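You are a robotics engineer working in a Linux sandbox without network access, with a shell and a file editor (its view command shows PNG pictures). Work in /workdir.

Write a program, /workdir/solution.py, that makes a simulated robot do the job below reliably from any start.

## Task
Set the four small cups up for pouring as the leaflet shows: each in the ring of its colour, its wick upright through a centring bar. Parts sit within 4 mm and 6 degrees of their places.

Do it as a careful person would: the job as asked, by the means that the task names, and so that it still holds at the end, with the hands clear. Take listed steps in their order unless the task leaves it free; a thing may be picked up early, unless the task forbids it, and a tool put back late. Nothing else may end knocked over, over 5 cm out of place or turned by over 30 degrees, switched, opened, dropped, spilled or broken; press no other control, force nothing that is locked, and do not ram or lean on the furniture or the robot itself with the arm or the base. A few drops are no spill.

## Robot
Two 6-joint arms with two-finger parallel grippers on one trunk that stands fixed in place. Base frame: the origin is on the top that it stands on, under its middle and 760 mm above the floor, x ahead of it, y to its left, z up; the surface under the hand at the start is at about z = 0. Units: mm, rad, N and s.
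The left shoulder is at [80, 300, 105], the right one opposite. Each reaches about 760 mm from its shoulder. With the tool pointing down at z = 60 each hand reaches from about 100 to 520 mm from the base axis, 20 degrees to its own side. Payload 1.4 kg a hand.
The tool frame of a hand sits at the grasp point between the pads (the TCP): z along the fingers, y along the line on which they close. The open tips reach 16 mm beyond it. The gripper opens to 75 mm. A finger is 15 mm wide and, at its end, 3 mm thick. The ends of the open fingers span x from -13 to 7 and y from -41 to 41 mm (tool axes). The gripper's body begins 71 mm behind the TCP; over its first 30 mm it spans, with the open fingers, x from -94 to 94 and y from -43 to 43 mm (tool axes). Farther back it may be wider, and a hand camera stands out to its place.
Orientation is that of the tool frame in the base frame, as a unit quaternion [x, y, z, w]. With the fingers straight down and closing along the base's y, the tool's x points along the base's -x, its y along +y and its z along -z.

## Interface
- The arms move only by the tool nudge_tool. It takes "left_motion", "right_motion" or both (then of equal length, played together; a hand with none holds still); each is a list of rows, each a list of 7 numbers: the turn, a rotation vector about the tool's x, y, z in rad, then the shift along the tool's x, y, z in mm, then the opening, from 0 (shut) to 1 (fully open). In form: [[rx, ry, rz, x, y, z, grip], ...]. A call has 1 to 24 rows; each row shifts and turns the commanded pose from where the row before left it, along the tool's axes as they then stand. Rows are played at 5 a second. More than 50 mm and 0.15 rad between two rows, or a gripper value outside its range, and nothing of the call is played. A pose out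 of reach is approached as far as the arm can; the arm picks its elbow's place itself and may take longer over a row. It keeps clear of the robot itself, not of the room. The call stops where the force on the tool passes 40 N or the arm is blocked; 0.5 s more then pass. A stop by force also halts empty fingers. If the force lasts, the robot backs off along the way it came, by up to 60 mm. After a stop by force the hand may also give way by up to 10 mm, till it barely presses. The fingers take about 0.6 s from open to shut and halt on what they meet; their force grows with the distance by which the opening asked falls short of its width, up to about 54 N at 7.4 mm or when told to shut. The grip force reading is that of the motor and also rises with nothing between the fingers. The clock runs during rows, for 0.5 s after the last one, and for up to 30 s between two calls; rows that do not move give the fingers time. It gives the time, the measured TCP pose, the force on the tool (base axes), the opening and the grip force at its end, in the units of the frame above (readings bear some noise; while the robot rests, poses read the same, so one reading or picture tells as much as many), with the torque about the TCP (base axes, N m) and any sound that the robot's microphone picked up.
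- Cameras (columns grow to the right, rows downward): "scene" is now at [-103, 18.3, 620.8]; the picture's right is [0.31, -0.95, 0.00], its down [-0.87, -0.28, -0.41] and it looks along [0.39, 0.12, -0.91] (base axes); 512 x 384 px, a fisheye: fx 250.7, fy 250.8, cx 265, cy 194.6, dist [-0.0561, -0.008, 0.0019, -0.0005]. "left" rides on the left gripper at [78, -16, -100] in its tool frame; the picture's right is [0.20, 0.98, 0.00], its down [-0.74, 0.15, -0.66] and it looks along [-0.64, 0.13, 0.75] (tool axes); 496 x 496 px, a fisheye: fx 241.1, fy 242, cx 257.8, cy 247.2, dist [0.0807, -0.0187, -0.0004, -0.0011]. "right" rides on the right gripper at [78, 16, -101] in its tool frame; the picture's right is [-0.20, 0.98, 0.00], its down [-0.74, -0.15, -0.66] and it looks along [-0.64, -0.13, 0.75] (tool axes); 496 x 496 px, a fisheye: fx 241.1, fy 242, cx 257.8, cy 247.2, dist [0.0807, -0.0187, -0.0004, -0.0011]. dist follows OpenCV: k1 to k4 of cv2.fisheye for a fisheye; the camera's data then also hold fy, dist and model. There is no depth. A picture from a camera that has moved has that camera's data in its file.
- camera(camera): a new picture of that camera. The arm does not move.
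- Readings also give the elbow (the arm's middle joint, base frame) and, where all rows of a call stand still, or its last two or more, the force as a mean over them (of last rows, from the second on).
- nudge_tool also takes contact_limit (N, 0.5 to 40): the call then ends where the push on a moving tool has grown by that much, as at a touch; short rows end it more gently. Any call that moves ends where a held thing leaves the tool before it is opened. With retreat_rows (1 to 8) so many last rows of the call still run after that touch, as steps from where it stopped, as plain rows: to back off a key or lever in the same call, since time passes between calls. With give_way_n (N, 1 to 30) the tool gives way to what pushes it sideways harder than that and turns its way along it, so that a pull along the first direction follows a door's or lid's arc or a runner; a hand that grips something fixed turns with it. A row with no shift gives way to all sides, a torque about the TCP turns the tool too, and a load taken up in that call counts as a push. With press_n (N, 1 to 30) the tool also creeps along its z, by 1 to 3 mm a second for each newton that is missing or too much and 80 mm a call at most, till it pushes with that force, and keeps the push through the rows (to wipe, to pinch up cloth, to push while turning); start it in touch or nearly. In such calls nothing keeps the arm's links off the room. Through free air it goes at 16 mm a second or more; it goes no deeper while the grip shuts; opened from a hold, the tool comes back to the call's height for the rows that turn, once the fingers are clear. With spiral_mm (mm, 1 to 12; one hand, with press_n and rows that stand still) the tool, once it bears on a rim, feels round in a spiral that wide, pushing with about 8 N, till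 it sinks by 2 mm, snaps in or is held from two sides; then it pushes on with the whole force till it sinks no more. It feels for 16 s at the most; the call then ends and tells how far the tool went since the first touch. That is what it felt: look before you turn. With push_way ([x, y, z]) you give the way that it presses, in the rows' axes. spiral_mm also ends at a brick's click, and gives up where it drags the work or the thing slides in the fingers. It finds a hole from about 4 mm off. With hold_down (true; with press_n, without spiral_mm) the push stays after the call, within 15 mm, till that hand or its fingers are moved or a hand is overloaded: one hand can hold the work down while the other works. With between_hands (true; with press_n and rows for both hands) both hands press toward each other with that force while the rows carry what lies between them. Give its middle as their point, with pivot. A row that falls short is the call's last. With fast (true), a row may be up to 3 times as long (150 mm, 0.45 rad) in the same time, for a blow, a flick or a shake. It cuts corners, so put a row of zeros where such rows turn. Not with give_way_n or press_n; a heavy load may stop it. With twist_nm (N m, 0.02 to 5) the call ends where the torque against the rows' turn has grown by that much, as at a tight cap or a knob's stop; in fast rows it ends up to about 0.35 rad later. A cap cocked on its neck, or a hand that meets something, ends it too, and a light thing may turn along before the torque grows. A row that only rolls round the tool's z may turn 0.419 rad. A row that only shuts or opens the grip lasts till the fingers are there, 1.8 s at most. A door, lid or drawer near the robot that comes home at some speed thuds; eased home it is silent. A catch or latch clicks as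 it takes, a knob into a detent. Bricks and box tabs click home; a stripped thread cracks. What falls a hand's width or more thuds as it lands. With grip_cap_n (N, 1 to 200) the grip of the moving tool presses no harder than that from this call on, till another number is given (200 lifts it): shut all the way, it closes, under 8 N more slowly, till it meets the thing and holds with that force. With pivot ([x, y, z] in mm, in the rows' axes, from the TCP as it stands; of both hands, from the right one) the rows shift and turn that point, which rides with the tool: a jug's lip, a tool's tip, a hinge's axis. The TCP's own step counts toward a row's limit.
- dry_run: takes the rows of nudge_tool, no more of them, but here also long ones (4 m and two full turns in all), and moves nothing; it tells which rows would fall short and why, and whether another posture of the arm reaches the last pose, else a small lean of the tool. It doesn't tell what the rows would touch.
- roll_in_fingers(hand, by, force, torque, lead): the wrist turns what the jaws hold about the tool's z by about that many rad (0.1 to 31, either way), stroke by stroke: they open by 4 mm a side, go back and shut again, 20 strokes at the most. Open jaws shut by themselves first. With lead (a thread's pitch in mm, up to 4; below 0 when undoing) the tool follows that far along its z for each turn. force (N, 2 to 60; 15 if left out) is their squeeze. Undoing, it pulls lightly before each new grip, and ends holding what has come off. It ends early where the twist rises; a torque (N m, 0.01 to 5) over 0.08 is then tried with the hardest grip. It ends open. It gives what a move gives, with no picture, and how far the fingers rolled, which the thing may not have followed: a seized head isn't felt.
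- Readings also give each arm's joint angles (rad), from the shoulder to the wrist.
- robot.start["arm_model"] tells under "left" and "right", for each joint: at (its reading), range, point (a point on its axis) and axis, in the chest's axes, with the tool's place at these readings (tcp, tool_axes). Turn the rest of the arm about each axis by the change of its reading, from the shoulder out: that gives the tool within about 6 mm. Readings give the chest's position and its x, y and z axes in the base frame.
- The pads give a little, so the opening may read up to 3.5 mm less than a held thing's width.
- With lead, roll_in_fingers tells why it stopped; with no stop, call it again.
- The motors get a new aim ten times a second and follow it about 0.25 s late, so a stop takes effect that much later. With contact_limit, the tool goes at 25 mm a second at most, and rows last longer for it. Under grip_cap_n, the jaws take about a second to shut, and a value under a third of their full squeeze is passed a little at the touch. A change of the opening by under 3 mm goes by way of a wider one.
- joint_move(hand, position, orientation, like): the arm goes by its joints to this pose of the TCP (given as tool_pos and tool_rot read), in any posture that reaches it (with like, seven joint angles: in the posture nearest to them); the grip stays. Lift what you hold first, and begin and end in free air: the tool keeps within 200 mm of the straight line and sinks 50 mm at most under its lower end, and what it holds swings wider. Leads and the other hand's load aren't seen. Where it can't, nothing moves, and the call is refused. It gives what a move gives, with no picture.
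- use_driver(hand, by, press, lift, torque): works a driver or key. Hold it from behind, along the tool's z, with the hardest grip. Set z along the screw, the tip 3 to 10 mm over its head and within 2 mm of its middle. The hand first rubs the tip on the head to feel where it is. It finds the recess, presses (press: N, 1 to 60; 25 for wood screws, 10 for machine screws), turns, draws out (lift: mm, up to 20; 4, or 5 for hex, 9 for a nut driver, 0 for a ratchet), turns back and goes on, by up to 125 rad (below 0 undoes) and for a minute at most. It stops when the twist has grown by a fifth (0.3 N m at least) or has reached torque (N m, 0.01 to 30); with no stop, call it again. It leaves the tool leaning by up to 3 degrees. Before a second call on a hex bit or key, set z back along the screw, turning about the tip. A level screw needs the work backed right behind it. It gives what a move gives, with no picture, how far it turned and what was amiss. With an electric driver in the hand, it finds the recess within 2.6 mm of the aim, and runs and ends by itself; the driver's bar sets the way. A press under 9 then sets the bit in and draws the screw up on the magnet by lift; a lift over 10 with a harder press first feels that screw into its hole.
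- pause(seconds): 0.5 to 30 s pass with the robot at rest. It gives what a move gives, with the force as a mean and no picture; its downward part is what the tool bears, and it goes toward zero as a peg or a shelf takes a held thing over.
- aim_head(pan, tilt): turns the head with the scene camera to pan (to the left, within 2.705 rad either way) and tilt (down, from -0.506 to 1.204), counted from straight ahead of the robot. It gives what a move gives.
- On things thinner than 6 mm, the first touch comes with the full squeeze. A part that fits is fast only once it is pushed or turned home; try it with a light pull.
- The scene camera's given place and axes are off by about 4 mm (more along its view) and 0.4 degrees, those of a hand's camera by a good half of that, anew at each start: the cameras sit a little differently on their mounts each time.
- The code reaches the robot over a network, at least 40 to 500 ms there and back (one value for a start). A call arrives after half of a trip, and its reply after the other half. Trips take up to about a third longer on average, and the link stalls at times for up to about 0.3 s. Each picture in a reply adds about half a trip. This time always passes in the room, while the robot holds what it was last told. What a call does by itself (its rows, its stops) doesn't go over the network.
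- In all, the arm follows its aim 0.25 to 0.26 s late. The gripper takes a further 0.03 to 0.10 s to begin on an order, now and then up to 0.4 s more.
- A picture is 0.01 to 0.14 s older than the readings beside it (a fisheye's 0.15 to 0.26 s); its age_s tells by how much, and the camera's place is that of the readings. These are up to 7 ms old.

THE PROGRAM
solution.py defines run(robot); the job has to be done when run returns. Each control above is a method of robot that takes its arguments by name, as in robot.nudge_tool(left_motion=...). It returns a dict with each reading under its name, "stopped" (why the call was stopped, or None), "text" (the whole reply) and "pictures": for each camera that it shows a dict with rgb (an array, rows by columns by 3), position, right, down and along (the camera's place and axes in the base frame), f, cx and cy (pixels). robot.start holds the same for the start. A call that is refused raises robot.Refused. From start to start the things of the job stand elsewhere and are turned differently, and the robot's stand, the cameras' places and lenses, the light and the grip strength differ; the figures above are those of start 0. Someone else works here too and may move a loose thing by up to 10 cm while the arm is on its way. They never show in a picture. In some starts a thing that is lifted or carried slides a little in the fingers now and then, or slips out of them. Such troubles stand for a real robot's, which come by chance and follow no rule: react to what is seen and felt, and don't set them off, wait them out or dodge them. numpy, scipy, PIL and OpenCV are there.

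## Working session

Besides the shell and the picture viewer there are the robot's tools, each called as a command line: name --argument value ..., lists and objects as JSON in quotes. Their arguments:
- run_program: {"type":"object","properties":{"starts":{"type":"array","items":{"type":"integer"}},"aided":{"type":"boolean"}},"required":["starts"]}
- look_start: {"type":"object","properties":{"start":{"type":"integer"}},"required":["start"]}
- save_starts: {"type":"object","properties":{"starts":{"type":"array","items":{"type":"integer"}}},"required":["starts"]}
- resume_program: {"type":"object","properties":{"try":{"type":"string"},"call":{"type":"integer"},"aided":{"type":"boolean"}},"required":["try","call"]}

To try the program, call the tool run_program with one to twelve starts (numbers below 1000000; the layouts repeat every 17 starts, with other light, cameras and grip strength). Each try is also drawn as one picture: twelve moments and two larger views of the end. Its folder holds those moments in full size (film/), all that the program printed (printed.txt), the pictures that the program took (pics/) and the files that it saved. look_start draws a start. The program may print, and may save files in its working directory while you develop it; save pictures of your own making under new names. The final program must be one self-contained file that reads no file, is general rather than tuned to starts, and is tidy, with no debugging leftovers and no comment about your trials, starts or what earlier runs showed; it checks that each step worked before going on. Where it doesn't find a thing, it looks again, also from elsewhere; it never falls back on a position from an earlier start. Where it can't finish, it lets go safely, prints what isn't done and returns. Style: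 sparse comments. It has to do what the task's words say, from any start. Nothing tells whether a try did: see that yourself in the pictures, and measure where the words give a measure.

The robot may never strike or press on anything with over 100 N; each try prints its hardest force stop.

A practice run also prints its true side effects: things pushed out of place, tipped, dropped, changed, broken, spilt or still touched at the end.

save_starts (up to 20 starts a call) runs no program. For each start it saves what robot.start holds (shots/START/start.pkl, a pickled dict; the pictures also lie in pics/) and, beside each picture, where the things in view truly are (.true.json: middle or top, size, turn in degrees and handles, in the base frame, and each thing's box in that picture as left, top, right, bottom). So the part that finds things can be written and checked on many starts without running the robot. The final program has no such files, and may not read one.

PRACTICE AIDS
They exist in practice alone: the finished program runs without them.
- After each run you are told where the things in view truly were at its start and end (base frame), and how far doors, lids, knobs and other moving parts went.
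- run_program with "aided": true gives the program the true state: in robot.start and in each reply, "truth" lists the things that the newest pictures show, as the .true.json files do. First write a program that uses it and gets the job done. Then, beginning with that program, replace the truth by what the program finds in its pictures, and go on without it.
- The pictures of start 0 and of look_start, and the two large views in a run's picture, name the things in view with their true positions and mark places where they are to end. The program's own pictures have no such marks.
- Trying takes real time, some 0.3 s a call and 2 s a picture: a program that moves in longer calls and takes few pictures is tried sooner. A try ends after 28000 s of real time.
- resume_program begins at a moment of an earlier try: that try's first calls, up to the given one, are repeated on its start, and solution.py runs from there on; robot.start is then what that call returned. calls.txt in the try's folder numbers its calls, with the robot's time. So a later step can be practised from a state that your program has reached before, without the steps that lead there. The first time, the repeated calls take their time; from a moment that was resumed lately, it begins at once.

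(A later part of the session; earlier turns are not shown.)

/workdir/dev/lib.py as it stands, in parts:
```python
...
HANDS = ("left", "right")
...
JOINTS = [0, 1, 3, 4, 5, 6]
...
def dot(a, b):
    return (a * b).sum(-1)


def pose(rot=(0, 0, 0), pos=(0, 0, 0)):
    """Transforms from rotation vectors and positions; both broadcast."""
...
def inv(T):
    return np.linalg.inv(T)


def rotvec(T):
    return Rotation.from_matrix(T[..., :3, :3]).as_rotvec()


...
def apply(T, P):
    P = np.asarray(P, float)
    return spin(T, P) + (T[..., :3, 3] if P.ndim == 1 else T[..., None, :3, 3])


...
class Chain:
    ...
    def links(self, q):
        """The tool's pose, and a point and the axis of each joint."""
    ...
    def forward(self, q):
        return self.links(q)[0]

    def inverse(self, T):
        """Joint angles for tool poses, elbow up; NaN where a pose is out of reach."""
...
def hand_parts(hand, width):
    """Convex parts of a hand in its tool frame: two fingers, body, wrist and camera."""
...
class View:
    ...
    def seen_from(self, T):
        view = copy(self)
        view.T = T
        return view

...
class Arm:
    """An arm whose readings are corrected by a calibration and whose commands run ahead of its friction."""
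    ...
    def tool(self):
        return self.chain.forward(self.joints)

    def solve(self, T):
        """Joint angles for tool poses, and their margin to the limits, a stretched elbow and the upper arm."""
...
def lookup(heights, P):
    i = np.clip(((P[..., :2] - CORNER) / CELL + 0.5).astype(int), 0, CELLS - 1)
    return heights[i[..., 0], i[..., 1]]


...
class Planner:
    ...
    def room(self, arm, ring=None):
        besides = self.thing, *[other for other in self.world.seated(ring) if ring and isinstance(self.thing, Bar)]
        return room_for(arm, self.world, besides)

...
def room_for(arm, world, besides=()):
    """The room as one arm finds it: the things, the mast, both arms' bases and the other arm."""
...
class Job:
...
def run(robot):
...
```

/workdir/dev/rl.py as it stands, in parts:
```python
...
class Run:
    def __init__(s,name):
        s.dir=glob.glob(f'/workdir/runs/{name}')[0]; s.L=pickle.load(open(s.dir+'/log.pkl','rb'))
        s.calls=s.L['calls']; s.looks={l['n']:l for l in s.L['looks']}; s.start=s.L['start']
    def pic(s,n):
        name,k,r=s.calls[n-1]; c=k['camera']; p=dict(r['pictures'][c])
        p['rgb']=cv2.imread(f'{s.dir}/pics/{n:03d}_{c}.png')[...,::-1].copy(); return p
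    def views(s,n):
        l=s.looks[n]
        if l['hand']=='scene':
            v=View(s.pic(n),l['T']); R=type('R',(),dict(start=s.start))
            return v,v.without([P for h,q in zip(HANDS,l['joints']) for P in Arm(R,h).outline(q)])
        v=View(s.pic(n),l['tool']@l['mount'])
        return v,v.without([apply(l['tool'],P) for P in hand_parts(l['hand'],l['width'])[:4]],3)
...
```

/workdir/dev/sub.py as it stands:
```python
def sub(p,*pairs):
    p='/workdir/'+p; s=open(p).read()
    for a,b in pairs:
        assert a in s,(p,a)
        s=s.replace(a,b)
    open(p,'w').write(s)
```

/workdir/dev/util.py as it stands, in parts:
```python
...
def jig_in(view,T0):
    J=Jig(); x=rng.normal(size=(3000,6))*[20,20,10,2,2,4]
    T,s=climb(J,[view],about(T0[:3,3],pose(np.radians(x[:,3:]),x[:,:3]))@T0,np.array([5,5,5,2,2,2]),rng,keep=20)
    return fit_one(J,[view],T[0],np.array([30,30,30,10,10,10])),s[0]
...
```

View /workdir/dev/m.png

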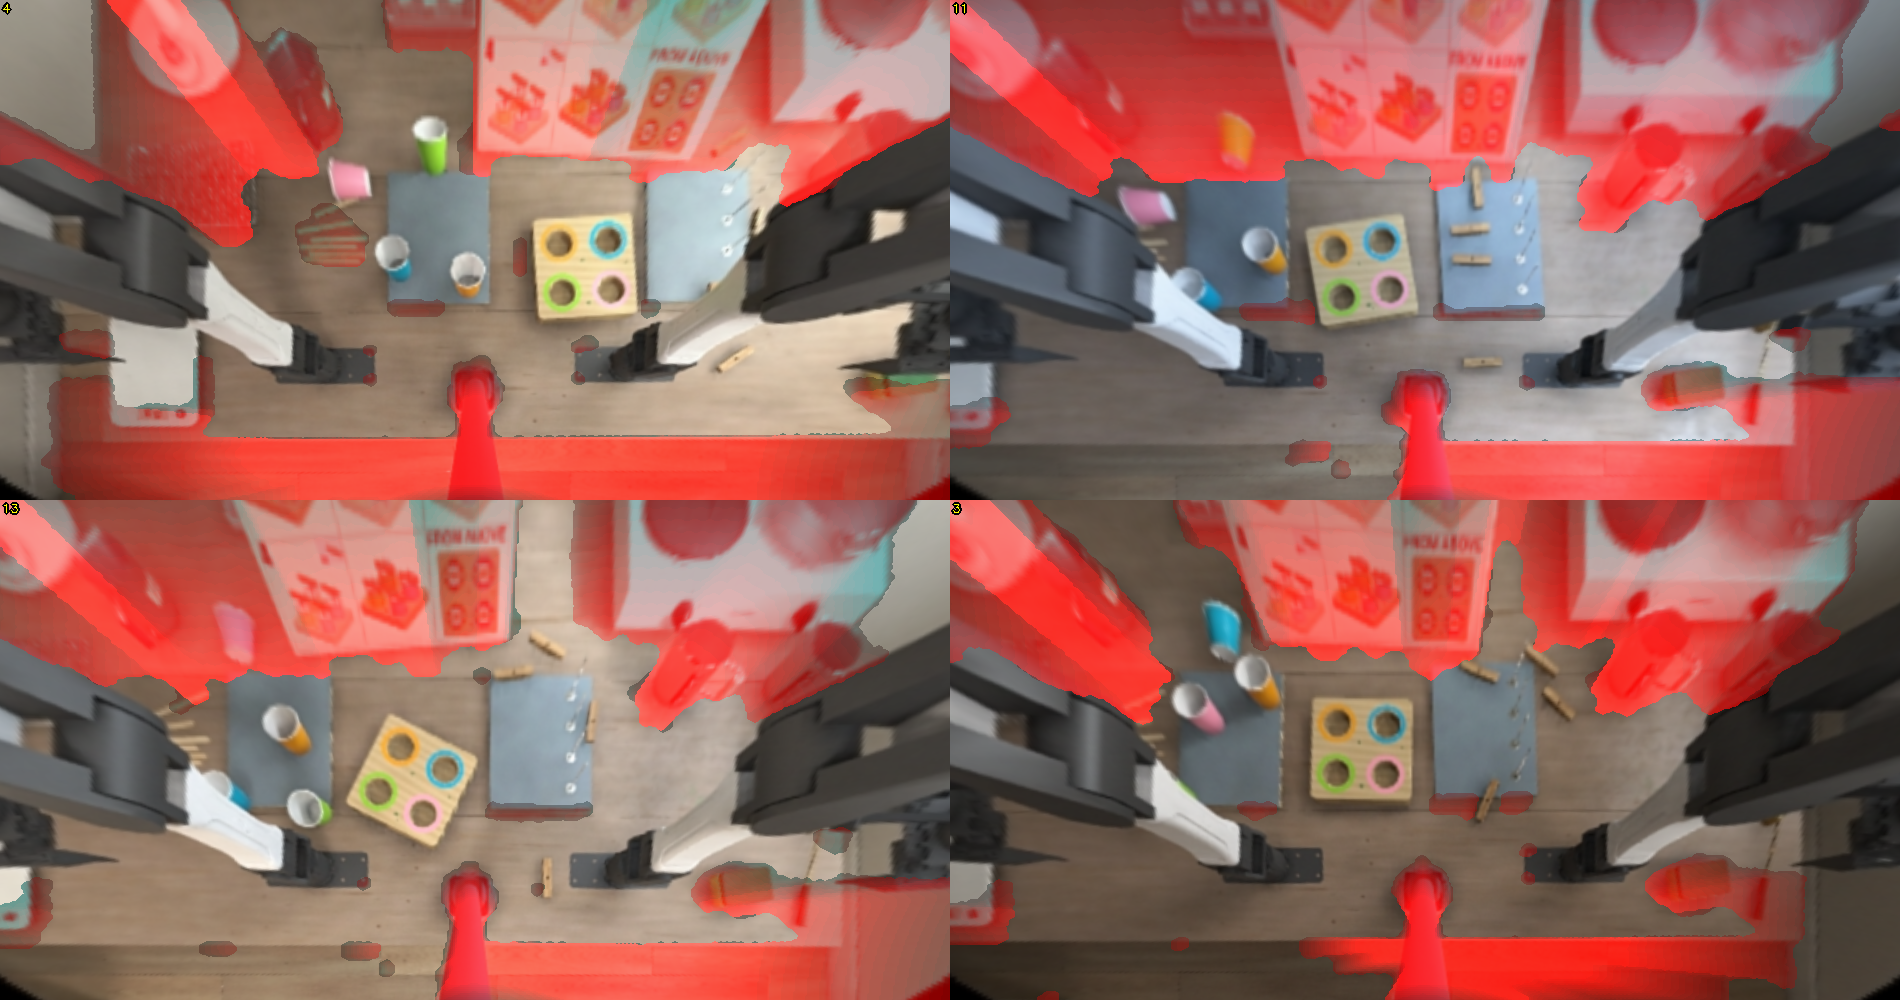

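```bash
cd /workdir; ls runs/008_start1/pics | grep png | tr '\n' ' '; ls runs/008_start1/pics | wc -l; du -sh runs/008_start1/*; df -h . | tail -1; ls runs/008_start5/pics | grep png | tr '\n' ' '
```

```text
000_left.png 000_right.png 000_scene.png 008_scene.png 012_left.png 015_left.png 019_left.png 021_left.png 024_left.png 027_left.png 029_left.png 033_left.png 039_right.png 042_right.png 046_right.png 048_right.png 051_right.png 055_right.png 058_right.png 060_right.png 066_left.png 068_left.png 080_left.png 082_left.png 084_left.png 085_left.png 090_left.png 093_left.png 095_left.png 097_left.png 100_left.png 106_right.png 111_right.png 116_left.png 118_left.png 120_left.png 122_left.png 130_left.png 131_left.png 136_left.png 138_left.png 140_left.png 144_left.png 146_left.png 148_left.png 150_left.png 152_left.png 158_left.png 159_left.png 163_left.png 166_left.png 168_left.png 173_right.png 175_right.png 177_right.png 183_left.png 186_left.png 192_right.png 198_left.png 200_left.png 207_left.png 209_left.png 212_left.png 214_left.png 225_left.png 229_left.png 234_right.png 236_right.png 238_right.png 240_right.png 242_right.png 245_right.png 253_right.png 255_right.png 257_right.png 259_right.png 268_right.png 272_left.png 279_right.png 282_right.png 284_right.png 287_right.png 289_right.png 295_right.png 296_right.png 302_right.png 308_left.png 311_left.png 313_left.png 315_left.png 317_left.png 182
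8.0K	runs/008_start1/calls.txt
2.7M	runs/008_start1/film
1.3M	runs/008_start1/film.png
1.8M	runs/008_start1/log.pkl
29M	runs/008_start1/pics
4.0K	runs/008_start1/printed.txt
84K	runs/008_start1/solution.py
36K	runs/008_start1/trace.txt
/dev/vda        252G  2.2G   79G   3% /
000_left.png 000_right.png 000_scene.png 008_scene.png 012_left.png 015_left.png 019_left.png 021_left.png 025_left.png 028_left.png 031_left.png 038_right.png 041_right.png 044_right.png 047_right.png 049_right.png 
```

```bash
cd /workdir/dev; python - <<'E'
from sub import sub
sub('dev/rl.py',("s.start=s.L['start']\n","s.start=s.L['start']\n        s.files=dict(zip([i+1 for i,c in enumerate(s.calls) if c[0]=='camera'],sorted(glob.glob(s.dir+'/pics/*.png'))[3:]))\n"),
("f'{s.dir}/pics/{n:03d}_{c}.png'","s.files[n]"))
E
python rl.py 008_start1 51 61 63 65 97 104; head -20 ../runs/008_start1/calls.txt | tr '\n' ';'
```

```text
1 5.4 s nudge_tool;2 6.2 s nudge_tool;3 11.6 s nudge_tool;4 12.4 s nudge_tool;5 13.7 s aim_head;6 13.8 s camera;7 37.0 s nudge_tool;8 38.8 s nudge_tool;9 38.9 s camera;10 43.6 s nudge_tool;11 43.7 s camera;12 49.4 s nudge_tool;13 50.4 s nudge_tool;14 50.5 s camera;15 53.3 s nudge_tool;16 53.4 s camera;17 58.5 s nudge_tool;18 58.6 s camera;19 64.2 s nudge_tool;20 64.3 s camera;
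```

View /workdir/dev/m.png

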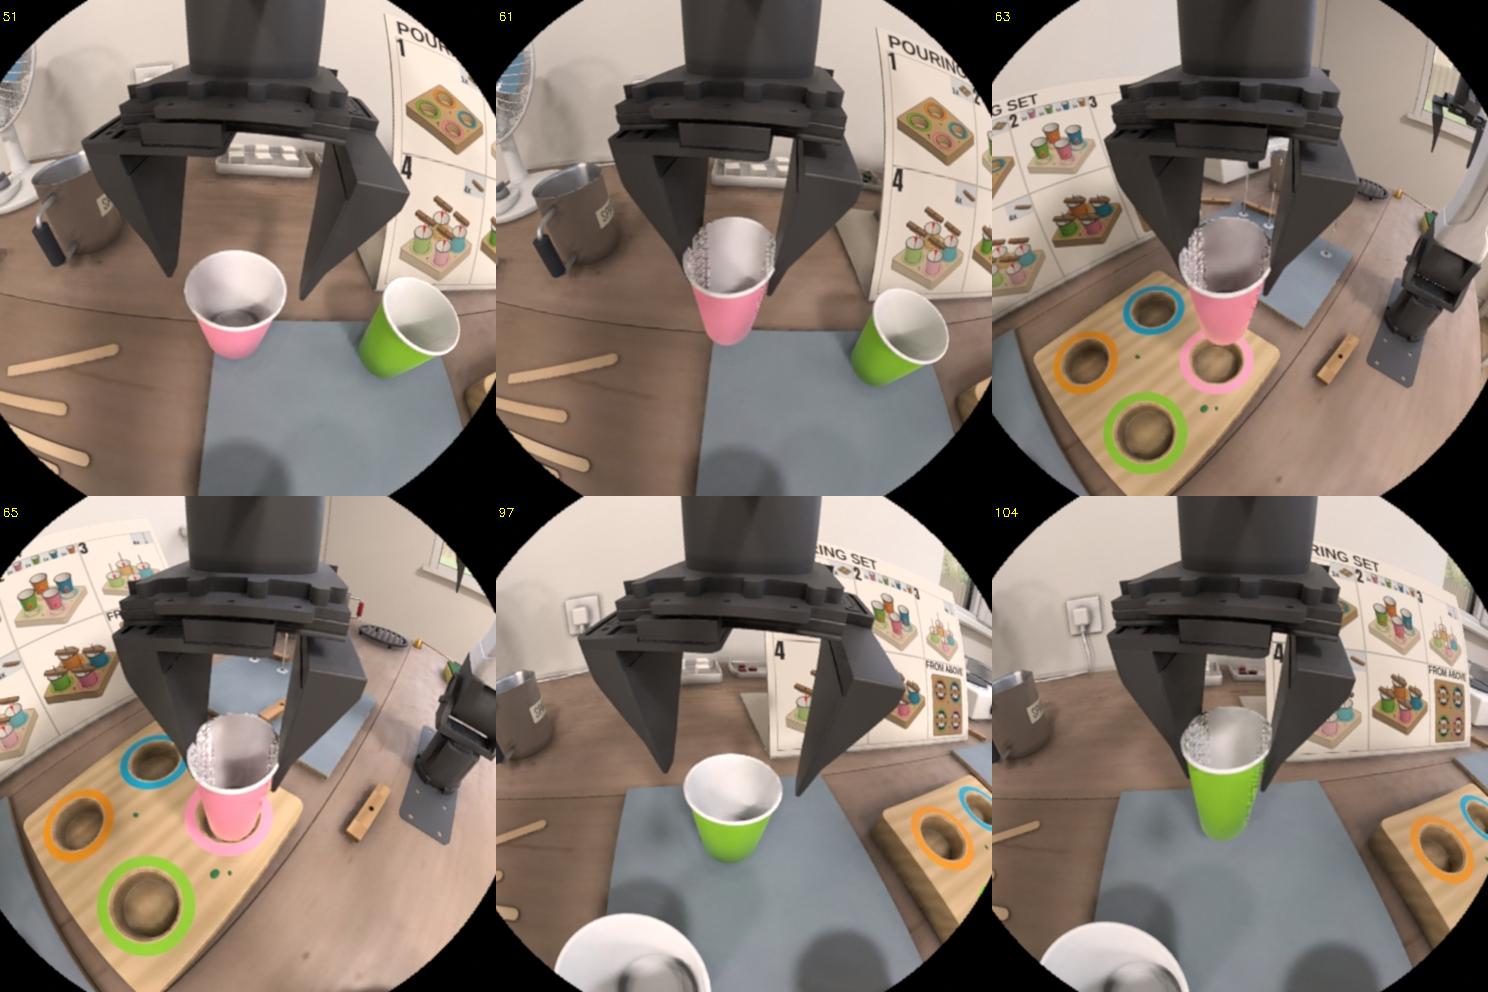

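```bash
cd /workdir/dev; cat > w1.py <<'E'
from rl import *
r=Run(sys.argv[1]); last=r.looks[max(r.looks)]
J0=[l for n,l in r.looks.items() if l['hand']!='scene' and np.abs(l['errors'][0]).max()>0][0]['jig']
R=type('R',(),dict(start=r.start)); arms={h:Arm(R,h) for h in HANDS}
for h in HANDS:
    l=[l for l in r.looks.values() if l['hand']==h][-1]; arms[h].errors=l['errors']; arms[h].mount=l['mount']
out=[]
for n,l in r.looks.items():
    if l['hand']=='scene' or n>int(sys.argv[2]): continue
    a=arms[l['hand']]; a.reading,a.command=l['reading'],l['command']
    w,v=r.views(n); v=v.seen_from(a.tool@a.mount)
    f,s=jig_in(v,J0)
    if f.support>.45 and f.seen>.4:
        D=f.T@inv(J0); print(n,l['hand'],f'{f.support:.2f} {f.seen:.2f} d{np.linalg.norm(v.eye-J0[:3,3]):.0f}',(f.T-J0)[:3,3],np.degrees(rotvec(D)),'q',a.reading,'lead',((a.command-a.reading)*1000).round(), r.pic(n)['age_s'])
E
python w1.py 008_start1 170; tail -3 ../runs/008_start5/trace.txt; python - <<'E'
from rl import *
r=Run('008_start1')
for n in range(50,60):
    c=r.calls[n-1]
    if c[0]=='nudge_tool': print(n,len(c[1]['left_motion']),c[2]['left_tool_pos'],c[2]['left_ft_force'],c[2]['left_joint angles'])
E
```

```text
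9 left 0.77 1.00 d341 [ 0.39 -0.14 -0.89] [-0.17  0.16 -0.13] q [ 0.88 -0.26  1.69  1.14  1.44 -0.18] lead [ 10. -25.  24. -31.  -8. -12.] 0.248
11 left 0.67 1.00 d357 [-1.48 -1.75 -0.18] [-0.19  0.58  0.14] q [ 1.89 -0.49  2.09  1.31  2.46  1.76] lead [  7. -11.  15.  25.  16.  21.] 0.259
16 left 0.52 1.00 d355 [-2.2   0.81 -0.08] [-0.31  0.12 -0.06] q [ 0.11 -0.09  1.89  1.33  0.59 -1.72] lead [ -7.  20. -31.  31. -18. -19.] 0.253
18 left 0.74 1.00 d226 [-0.51  0.44  0.42] [-0.26  0.83 -0.09] q [1.13 0.46 1.12 1.39 1.91 0.6 ] lead [  8.  30. -34.  27.  23.  24.] 0.241
20 left 0.60 1.00 d368 [ 1.   -0.66  2.57] [ 0.13 -0.15  0.17] q [ 1.73 -0.83  2.29  0.93  2.23 -0.35] lead [  6.  -9.  16. -22.  10. -17.] 0.252
22 left 0.74 1.00 d230 [-0.54 -0.45 -0.07] [-0.63  0.65 -0.24] q [ 1.11  0.35  1.3   1.35  1.44 -1.49] lead [-10.  24. -31.  27. -20. -28.] 0.231
25 left 0.75 1.00 d290 [-0.6   1.26 -0.89] [0.13 0.28 0.08] q [ 1.01 -0.62  2.25  0.8   1.75  1.16] lead [-10. -17.  24. -33.  16.  23.] 0.241
29 right 0.76 1.00 d307 [0.51 0.17 0.18] [0.15 0.47 0.13] q [ 0.88 -0.25  1.71  1.2   1.52 -0.37] lead [ 16. -18.  16. -30.  -8. -11.] 0.228
31 right 0.72 1.00 d309 [-1.37  1.4   1.08] [ 0.12  0.33 -0.05] q [ 1.68 -0.47  2.13  1.31  2.4   1.86] lead [  9. -20.  25.  15.  23.  13.] 0.229
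34 right 0.66 1.00 d301 [ 0.62 -0.4   0.25] [ 0.04 -0.08 -0.  ] q [ 0.1  -0.7   2.35  1.02  0.68 -1.46] lead [ -8.   2.  10. -25. -18. -24.] 0.203
36 right 0.72 1.00 d310 [ 1.29 -1.33 -0.96] [-0.28  0.23 -0.42] q [ 1.23 -1.01  2.42  0.86  1.8  -0.67] lead [ 16.  -8.  19. -32.  24.  14.] 0.208
38 right 0.73 1.00 d264 [-2.22  1.35  0.6 ] [0.64 0.22 0.38] q [ 0.28  0.    1.82  1.32  0.71 -1.83] lead [-14.  21. -25.  32. -22. -27.] 0.23
41 right 0.76 0.99 d224 [-0.9  -0.37  0.2 ] [0.01 0.54 0.1 ] q [0.75 0.04 1.69 1.38 1.64 1.86] lead [  9.  16. -20.  19.  16.  12.] 0.224
43 right 0.76 1.00 d301 [ 0.55 -1.08 -0.52] [-0.16 -0.08 -0.14] q [ 0.29 -0.72  2.28  0.95  1.13  0.49] lead [-23.  -5.  12. -25. -28. -32.] 0.202
63 left 0.74 1.00 d252 [-0.7  -1.94  0.93] [-0.45  0.6  -0.41] q [1.19 0.55 0.93 1.41 1.55 0.11] lead [ -1.  22. -15.  20.  12.  10.] 0.26
65 left 0.70 0.91 d209 [-0.54 -1.21 -0.06] [-0.59  0.49 -0.22] q [1.19 0.68 0.96 1.39 1.54 0.09] lead [-13.  25.  10. -16. -16. -21.] 0.246
66 left 0.71 0.91 d209 [-0.83 -0.87  0.22] [-0.5   0.55 -0.2 ] q [1.19 0.68 0.96 1.39 1.54 0.09] lead [-13.  25.  10. -16. -16. -21.] 0.232
70 left 0.68 0.73 d177 [ 3.24 -2.    1.93] [-0.86 -0.5   0.03] q [ 0.86  0.08  1.76  0.81  0.78 -1.09] lead [ -9. -25.  17. -25. -18. -23.] 0.233
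74 left 0.65 0.79 d231 [ 0.4  -0.4   3.91] [-0.32  0.39  0.38] q [1.36 0.32 1.36 0.9  1.81 0.15] lead [  4.  31. -35. -23.  18.  19.] 0.253
78 left 0.64 0.55 d184 [ 1.06 -0.49  0.3 ] [-0.64  0.46 -0.32] q [ 0.94  0.42  1.2   1.17  0.9  -1.12] lead [ -8.  34. -37.  32. -16. -26.] 0.247
83 right 0.65 1.00 d253 [-2.49  1.55 -0.65] [0.25 0.67 0.59] q [ 0.82 -0.07  1.73  1.43  1.29 -1.83] lead [  9.  10.  17.  25. -16. -19.] 0.223
87 right 0.54 1.00 d283 [-1.39  0.3   1.55] [-0.11  0.25 -0.2 ] q [ 1.44 -0.47  2.14  1.04  2.26  1.02] lead [  7. -16.  17. -28.  16.   7.] 0.216
91 left 0.81 0.47 d285 [-0.88  3.24 -3.17] [ 0.29  0.14 -0.21] q [0.43 0.29 1.38 1.16 1.55 0.01] lead [  2.  31. -40. -17.  12. -18.] 0.232
93 left 0.81 0.42 d258 [-0.61  3.67 -3.87] [ 0.13  0.08 -0.38] q [ 0.43  0.29  1.59  0.96  1.54 -0.05] lead [ -9.  21.  11. -24. -12. -14.] 0.261
95 left 0.81 0.52 d321 [-3.24  4.03 -4.85] [ 0.31  0.5  -0.21] q [ 0.33  0.1   1.61  1.1   1.52 -0.09] lead [ -6. -18.  14. -12. -14. -12.] 0.253
97 left 0.80 0.41 d294 [-2.78  2.88 -5.12] [ 0.3   0.16 -0.6 ] q [ 0.34  0.1   1.82  0.92  1.53 -0.08] lead [  4.  26.   4. -23.  16.  17.] 0.249
109 left 0.69 0.67 d354 [ 1.24  2.3  -4.12] [ 0.72 -0.01  0.35] q [ 0.58 -0.74  2.19  0.91  1.84  0.08] lead [ 14.   3.  17. -33.  23.  19.] 0.262
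113 left 0.79 0.58 d314 [-0.19  2.54 -3.72] [0.36 0.05 0.04] q [0.36 0.21 1.49 1.26 1.57 0.01] lead [  9.  23. -27.  22.  15.  22.] 0.262
116 left 0.54 1.00 d379 [ 1.41  2.95 -3.97] [ 0.69 -0.23  0.02] q [ 0.13 -0.57  2.19  0.85  1.29 -0.41] lead [ -8. -11.  17. -27. -17. -20.] 0.253
120 left 0.61 0.87 d461 [-8.    2.82 -4.92] [ 0.5   0.92 -0.32] q [-0.17 -0.18  1.78  1.36  1.42 -0.53] lead [-14.  17. -23.  25. -18. -21.] 0.237
122 left 0.76 0.50 d338 [-3.88  1.47 -2.13] [ 0.12  0.68 -0.38] q [ 0.85 -0.07  1.81  1.37  1.55  0.03] lead [10. 13. 24. 18. 14. 17.] 0.262
129 left 0.60 0.50 d301 [-3.59  1.39 -0.65] [ 0.24  0.54 -0.4 ] q [ 0.82 -0.05  1.99  1.15  1.53  0.  ] lead [ -7. -20. -23.  25.  -7. -14.] 0.248
130 left 0.62 0.50 d301 [-3.27  1.   -0.22] [ 0.15  0.57 -0.48] q [ 0.82 -0.05  1.99  1.15  1.53  0.  ] lead [ -7. -20. -23.  25.  -7. -14.] 0.232
134 left 0.69 0.95 d347 [0.79 0.61 0.73] [-0.34 -0.25 -0.3 ] q [ 0.61 -0.1   1.71  1.38  1.2  -1.62] lead [ -9. -15. -24.  26. -18. -21.] 0.242
136 left 0.66 1.00 d285 [ 0.92 -1.03  2.57] [-0.73 -0.11  0.38] q [ 0.57 -0.14  1.92  1.26  0.71 -1.43] lead [ -8. -22.  19. -28. -20.  23.] 0.261
144 right 0.82 0.53 d222 [ 2.88 -1.62  1.03] [ 0.41  0.35 -0.12] q [1.   0.42 1.14 1.09 1.95 0.81] lead [ -7. -36.  13.  18.  19.  15.] 0.215
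146 right 0.65 1.00 d345 [-0.13 -0.26 -0.7 ] [0.32 0.02 0.24] q [ 0.56 -0.45  1.89  1.24  1.37 -0.57] lead [ -8.  -9.  12.  23. -17. -17.] 0.206
151 left 0.67 0.48 d335 [-5.85  1.14 -2.5 ] [ 0.16  0.77 -0.69] q [ 0.81 -0.07  1.79  1.37  1.55  0.07] lead [13. 14. 19. 18. 12. 19.] 0.235
154 left 0.54 1.00 d322 [-2.96 -2.7   0.08] [-0.29  0.85 -0.13] q [ 1.79 -0.29  2.07  1.33  2.44  1.74] lead [  2. -14.  21. -28.  19.  17.] 0.229
159 right 0.71 0.96 d233 [-0.22 -0.01  1.02] [0.31 0.57 0.31] q [ 0.85  0.38  1.26  1.42  1.65 -0.2 ] lead [  5.  25. -25.  24.  14. -16.] 0.22
164 left 0.75 0.67 d361 [-4.35  2.08 -5.34] [ 0.47  0.25 -0.37] q [ 0.23 -0.2   1.89  1.29  1.56  0.11] lead [  4. -18.  26. -19.  11.  14.] 0.262
166 left 0.74 0.43 d336 [-3.41  2.86 -4.85] [ 0.52  0.5  -0.19] q [ 0.22 -0.21  2.11  1.09  1.56  0.1 ] lead [ -8.  11.  16. -27.   6. -18.] 0.245
[  6    14]    search green cup True at [514.7 293.1  34.9] tilt 58 yaw -159 | err [158.7 -63.9  -5.1] true tilt 0 yaw -93.0
[  6    14]    search pink cup True at [392.3 437.   39.1] tilt 5 yaw 173 | err [10.3  3.  -0.9] true tilt 0 yaw 7.0
[ 35   109] END cpu 30.063135267
50 7 [423.6, 269.6, 91.7] [1.5, -1.0, 2.1] [0.08, 0.375, 0.0, 1.494, 1.107, 1.529, -0.122]
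52 3 [421.5, 268.3, 93.7] [-0.4, 0.3, -3.1] [0.087, 0.372, 0.0, 1.489, 1.122, 1.534, -0.127]
53 3 [424.4, 267.6, 95.6] [0.2, 0.9, -1.8] [0.089, 0.372, 0.0, 1.484, 1.115, 1.543, -0.11]
54 3 [422.3, 267.1, 98.4] [5.6, -2.0, 1.2] [0.089, 0.361, 0.0, 1.485, 1.121, 1.532, -0.12]
55 8 [424.3, 269.1, 61.5] [0.7, -0.8, 2.2] [0.082, 0.367, 0.0, 1.627, 0.956, 1.531, -0.127]
56 3 [424.0, 267.4, 61.9] [-3.6, 0.9, -1.7] [0.089, 0.367, 0.0, 1.625, 0.958, 1.539, -0.115]
57 3 [424.5, 270.2, 61.8] [-2.4, -0.5, 0.0] [0.082, 0.367, 0.0, 1.625, 0.958, 1.538, -0.127]
58 3 [424.3, 267.5, 61.9] [-1.8, 0.5, 0.2] [0.089, 0.367, 0.0, 1.625, 0.958, 1.538, -0.115]
59 2 [424.3, 267.5, 61.9] [-1.7, 1.9, 0.7] [0.089, 0.367, 0.0, 1.625, 0.958, 1.539, -0.115]
```

```bash
cd /workdir/dev; cat > w2.py <<'E'
from rl import *
def moves(name):
    r=Run(name); R=type('R',(),dict(start=r.start)); out=[]
    for h in HANDS:
        a=Arm(R,h); K=a.chain; q=a.reading; T=K.forward(q); prev=q
        for i,(nm,k,rep) in enumerate(r.calls):
            if nm!='nudge_tool' or h+'_motion' not in k: continue
            cs=[K.inverse(T)]
            for row in k[h+'_motion']: T=T@pose(row[:3],row[3:6]); cs.append(K.inverse(T))
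            cs=np.array(cs); rd=np.array(rep[h+'_joint angles'])[JOINTS]
            if rep['stopped']: break
            if np.abs(cs[-1]-cs[-2]).max()<1e-6 and np.abs(cs[-1]-cs[0]).max()>1e-4:
                Tt,P,A=K.links(rd)
                out.append(dict(h=h,n=i+1,cs=cs,rd=rd,prev=prev,lever=dot(np.cross(apply(Tt,[-30,0,-110])-P,-Z),A)/400,elb=dot(np.cross(P[2]-P,-Z),A)/400))
            prev=rd
    return out
if __name__=='__main__':
  for name in sys.argv[1:]:
    M=moves(name)
    for h in HANDS:
        m=[x for x in M if x['h']==h]
        if len(m)<12: continue
        print(name,h,len(m))
        for j in range(6):
            s=''
            for sg in (-1,1):
                # joint clearly moving in direction sg at the end
                u=[x for x in m if sg*(x['cs'][-1,j]-x['cs'][max(len(x['cs'])-4,0),j])>.002 and sg*(x['cs'][-2,j]-x['cs'][-3,j])>0 and sg*(x['rd'][j]-x['prev'][j])>.003]
                if len(u)<5: continue
                y=np.array([(x['cs'][-1,j]-x['rd'][j])*1000 for x in u]); L=np.array([x['lever'][j] for x in u]); v=np.array([(x['cs'][-2,j]-x['cs'][-3,j])*1000 for x in u])
                A=np.c_[np.ones(len(u)),L,np.tanh(np.abs(v)/20)]; c=np.linalg.lstsq(A,y,rcond=1e-3)[0]
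                s+=f' | {sg:+d} n{len(u):2d} mean {y.mean():5.1f} sd {y.std():.1f} fit {c.round(1)} sd {(A@c-y).std():.1f} L {L.min():.2f}..{L.max():.2f}'
            print(' j',j,s)
E
python w2.py 008_start1
```

```text
008_start1 left 90
 j 0  | -1 n30 mean  -7.7 sd 2.9 fit [-9.2  0.   2.4] sd 2.7 L 0.00..0.00 | +1 n28 mean   6.8 sd 3.3 fit [6.8 0.  0. ] sd 3.3 L 0.00..0.00
 j 1  | -1 n34 mean -18.7 sd 7.5 fit [ -3.  -27.9   3.3] sd 3.6 L 0.28..1.06 | +1 n34 mean  20.0 sd 7.4 fit [ 1.1 26.5 -2.1] sd 5.4 L 0.43..1.09
 j 2  | -1 n33 mean -25.7 sd 7.5 fit [ 20.7 -58.1 -11.3] sd 6.8 L 0.60..0.77 | +1 n39 mean  14.5 sd 6.0 fit [-8.8 36.4 -3.1] sd 5.4 L 0.59..0.87
 j 3  | -1 n38 mean -25.4 sd 4.8 fit [-20.8 -30.4  -3.2] sd 3.9 L -0.02..0.27 | +1 n32 mean  24.6 sd 4.0 fit [22.1  6.2  3.9] sd 3.9 L -0.02..0.18
 j 4  | -1 n28 mean -15.2 sd 3.7 fit [-11.9  -6.7  -5.8] sd 3.1 L -0.02..0.10 | +1 n27 mean  16.3 sd 4.0 fit [12.4 32.6  7.6] sd 3.4 L -0.09..0.03
 j 5  | -1 n30 mean -17.3 sd 4.4 fit [ -15.1 -120.5   -3. ] sd 4.1 L -0.02..0.02 | +1 n28 mean  19.1 sd 4.2 fit [11.5 84.8 10.4] sd 3.1 L -0.02..0.01
008_start1 right 53
 j 0  | -1 n19 mean  -7.3 sd 5.3 fit [-8.  0.  1.] sd 5.3 L 0.00..0.00 | +1 n21 mean  10.0 sd 3.9 fit [11.1  0.  -1.9] sd 3.9 L 0.00..0.00
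 j 1  | -1 n23 mean -23.0 sd 10.8 fit [  6.  -45.7  -0.3] sd 4.1 L 0.25..1.01 | +1 n19 mean  17.5 sd 4.3 fit [ 6.  12.8  4.7] sd 3.3 L 0.44..1.14
 j 2  | -1 n18 mean -17.0 sd 5.0 fit [ -4.7 -13.9  -6. ] sd 4.6 L 0.59..0.80 | +1 n25 mean  16.0 sd 5.1 fit [18.6 -0.9 -3.5] sd 5.0 L 0.59..0.84
 j 3  | -1 n22 mean -26.3 sd 3.4 fit [-28.1 -19.5   5.3] sd 2.7 L -0.04..0.23 | +1 n24 mean  21.1 sd 4.0 fit [18.8 -3.   5.4] sd 3.7 L -0.04..0.13
 j 4  | -1 n18 mean -16.6 sd 4.6 fit [-12.8 -38.6  -7.8] sd 2.9 L -0.02..0.08 | +1 n17 mean  17.1 sd 2.9 fit [ 14.1 -36.4   4.8] sd 2.1 L -0.08..0.02
 j 5  | -1 n21 mean -16.9 sd 5.4 fit [-13.9 194.7  -4.6] sd 5.0 L -0.02..0.01 | +1 n19 mean  14.0 sd 4.0 fit [ 12.  -19.6   2.6] sd 3.9 L -0.01..0.02
```

```bash
cd /workdir/dev; cat > replay.py <<'E'
from rl import *
class Done(BaseException): pass
class Replay:
    class Refused(Exception): pass
    def __init__(s,name,stop=10**9): s.r=Run(name); s.start=s.r.start; s.n=0; s.stop=stop; s.off=False
    def __getattr__(s,name):
        def call(**k):
            if s.n>=min(s.stop,len(s.r.calls)): raise Done
            nm,kk,rep=s.r.calls[s.n]; s.n+=1
            if nm!=name: print('diverged',s.n); raise Done
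            for h in HANDS:
                if h+'_motion' in k and not s.off and (np.shape(k[h+'_motion'])!=np.shape(kk.get(h+'_motion')) or np.abs(np.subtract(k[h+'_motion'],kk[h+'_motion'])).max()>.5): print('rows differ at',s.n); s.off=True
            if name=='camera': rep=dict(rep,pictures={k['camera']:s.r.pic(s.n)})
            return rep
        return call
E
cat > w3.py <<'E'
from replay import *
t0=Job.travel
def travel(s,arm,target,*a,**k):
    try: t0(s,arm,target,*a,**k)
    except Setback as e:
        print(e,arm.joints,arm.tool[:3,3],arm.solve(target),target[:3,3]); room=room_for(arm,s.world)
        pts=np.vstack(hand_parts(arm.hand,75))[::2]
        for t in np.linspace(0,1,9):
            P=apply(arm.chain.forward(arm.joints+t*(arm.solve(target)[0]-arm.joints)),pts); d=lookup(room.near,P)-P[:,2]; print(t,d.max(),P[d.argmax()])
        raise Done
Job.travel=travel
for n in (5,8,12):
    try: run(Replay(f'008_start{n}'))
    except Done: pass
E
python w3.py; for s in 5 8 12; do head -4 ../runs/008_start$s/trace.txt; done
```

```text
no free way for the right arm [1.45 0.56 0.96 1.39 2.11 0.45] [179.93 103.81 168.81] (array([ 1.8 , -0.71,  2.19,  1.04,  2.28,  1.44]), np.float64(0.4514093018442303)) [ 83.36 -73.81 199.05]
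0.0 -110.48135516154386 [158.82 123.71 139.32]
0.125 366.35289361683556 [ 30.1   11.56 233.65]
0.25 379.6810100036413 [ 15.21   7.48 220.32]
0.375 372.8118019565363 [ -3.92  -9.98 227.19]
0.5 362.3387290128202 [ -7.71 -32.81 237.66]
0.625 318.3855113274395 [ 28.02  -6.2  281.61]
0.75 330.0601434873623 [ 32.08  -6.91 269.94]
0.875 -181.6385872407922 [104.96 -80.95 181.64]
1.0 -164.28231977905548 [ 98.14 -96.62 164.28]
no free way for the right arm [1.26 0.36 1.23 1.41 2.01 1.8 ] [212.19  74.54 168.43] (array([ 1.45, -0.54,  2.01,  1.  ,  2.01,  1.13]), np.float64(0.4998104614108792)) [125.65 -47.98 215.63]
0.0 -113.17654231195118 [194.34  44.12 141.95]
0.125 -127.01376237755724 [183.92  30.69 155.79]
0.25 -138.34829164112224 [174.35  16.1  167.13]
0.375 -172.7076765235347 [181.73  72.66 201.49]
0.5 342.6960897505485 [ 27.48  15.88 257.3 ]
0.625 346.513610001214 [ 20.35  -1.85 253.49]
0.75 350.2782351917032 [ 10.34 -30.81 249.72]
0.875 -186.28236360239563 [142.31 -60.93 186.28]
1.0 -183.1911795362821 [139.23 -74.56 183.19]
no free way for the right arm [1.42 0.25 1.44 1.31 2.15 1.91] [171.96  71.14 158.86] (array([ 1.41, -0.4 ,  2.23,  0.45,  1.92, -0.16]), np.float64(0.7803229474720781)) [173.03  -1.55 159.37]
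0.0 -100.97751624100522 [159.33  40.44 129.82]
0.125 -102.50008773735203 [159.05  27.66 131.34]
0.25 -103.89013027640928 [162.21  15.77 132.73]
0.375 417.7579654602399 [ 26.12  16.31 182.24]
0.5 423.28582666920386 [ 23.8   -3.41 176.71]
0.625 -110.15712385347177 [187.24  -7.66 139.  ]
0.75 -117.99515120069998 [200.06  -7.22 146.84]
0.875 -124.46163099681087 [209.15  -6.77 153.3 ]
1.0 -131.65575565200245 [147.04  14.79 131.66]
[  6    14]    search orange cup True at [362.1 357.5  43.2] tilt 7 yaw -115 | err [6.1 0.5 3.2] true tilt 0 yaw -93.0
[  6    14]    search blue cup True at [280.5 271.9  40.1] tilt 0 yaw -162 | err [6.5 1.9 0.1] true tilt 0 yaw -120.0
[  6    14]    search green cup True at [514.7 293.1  34.9] tilt 58 yaw -159 | err [158.7 -63.9  -5.1] true tilt 0 yaw -93.0
[  6    14]    search pink cup True at [392.3 437.   39.1] tilt 5 yaw 173 | err [10.3  3.  -0.9] true tilt 0 yaw 7.0
[  6    14]    search orange cup True at [301.3 315.8  43.6] tilt 5 yaw -151 | err [ 0.3 -1.2  3.6] true tilt 0 yaw 163.0
[  6    14]    search blue cup False 
[  6    14]    search green cup True at [405.1 350.5  40.1] tilt 0 yaw 31 | err [2.1 1.5 0.1] true tilt 0 yaw -13.0
[  6    14]    search pink cup True at [409.5 445.3  40. ] tilt 0 yaw 84 | err [ 1.5  2.3 -0. ] true tilt 0 yaw -150.0
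[  6    14]    search orange cup True at [235.5 305.7  43.6] tilt 5 yaw -158 | err [0.5 6.7 3.6] true tilt 0 yaw -63.0
[  6    14]    search blue cup False 
[  6    14]    search green cup True at [405.3 288.   40. ] tilt 0 yaw 51 | err [2.3 9.  0. ] true tilt 0 yaw 174.0
[  6    14]    search pink cup True at [389.6 398.7  40. ] tilt 0 yaw 44 | err [ 5.6 10.7  0. ] true tilt 0 yaw 28.0
```

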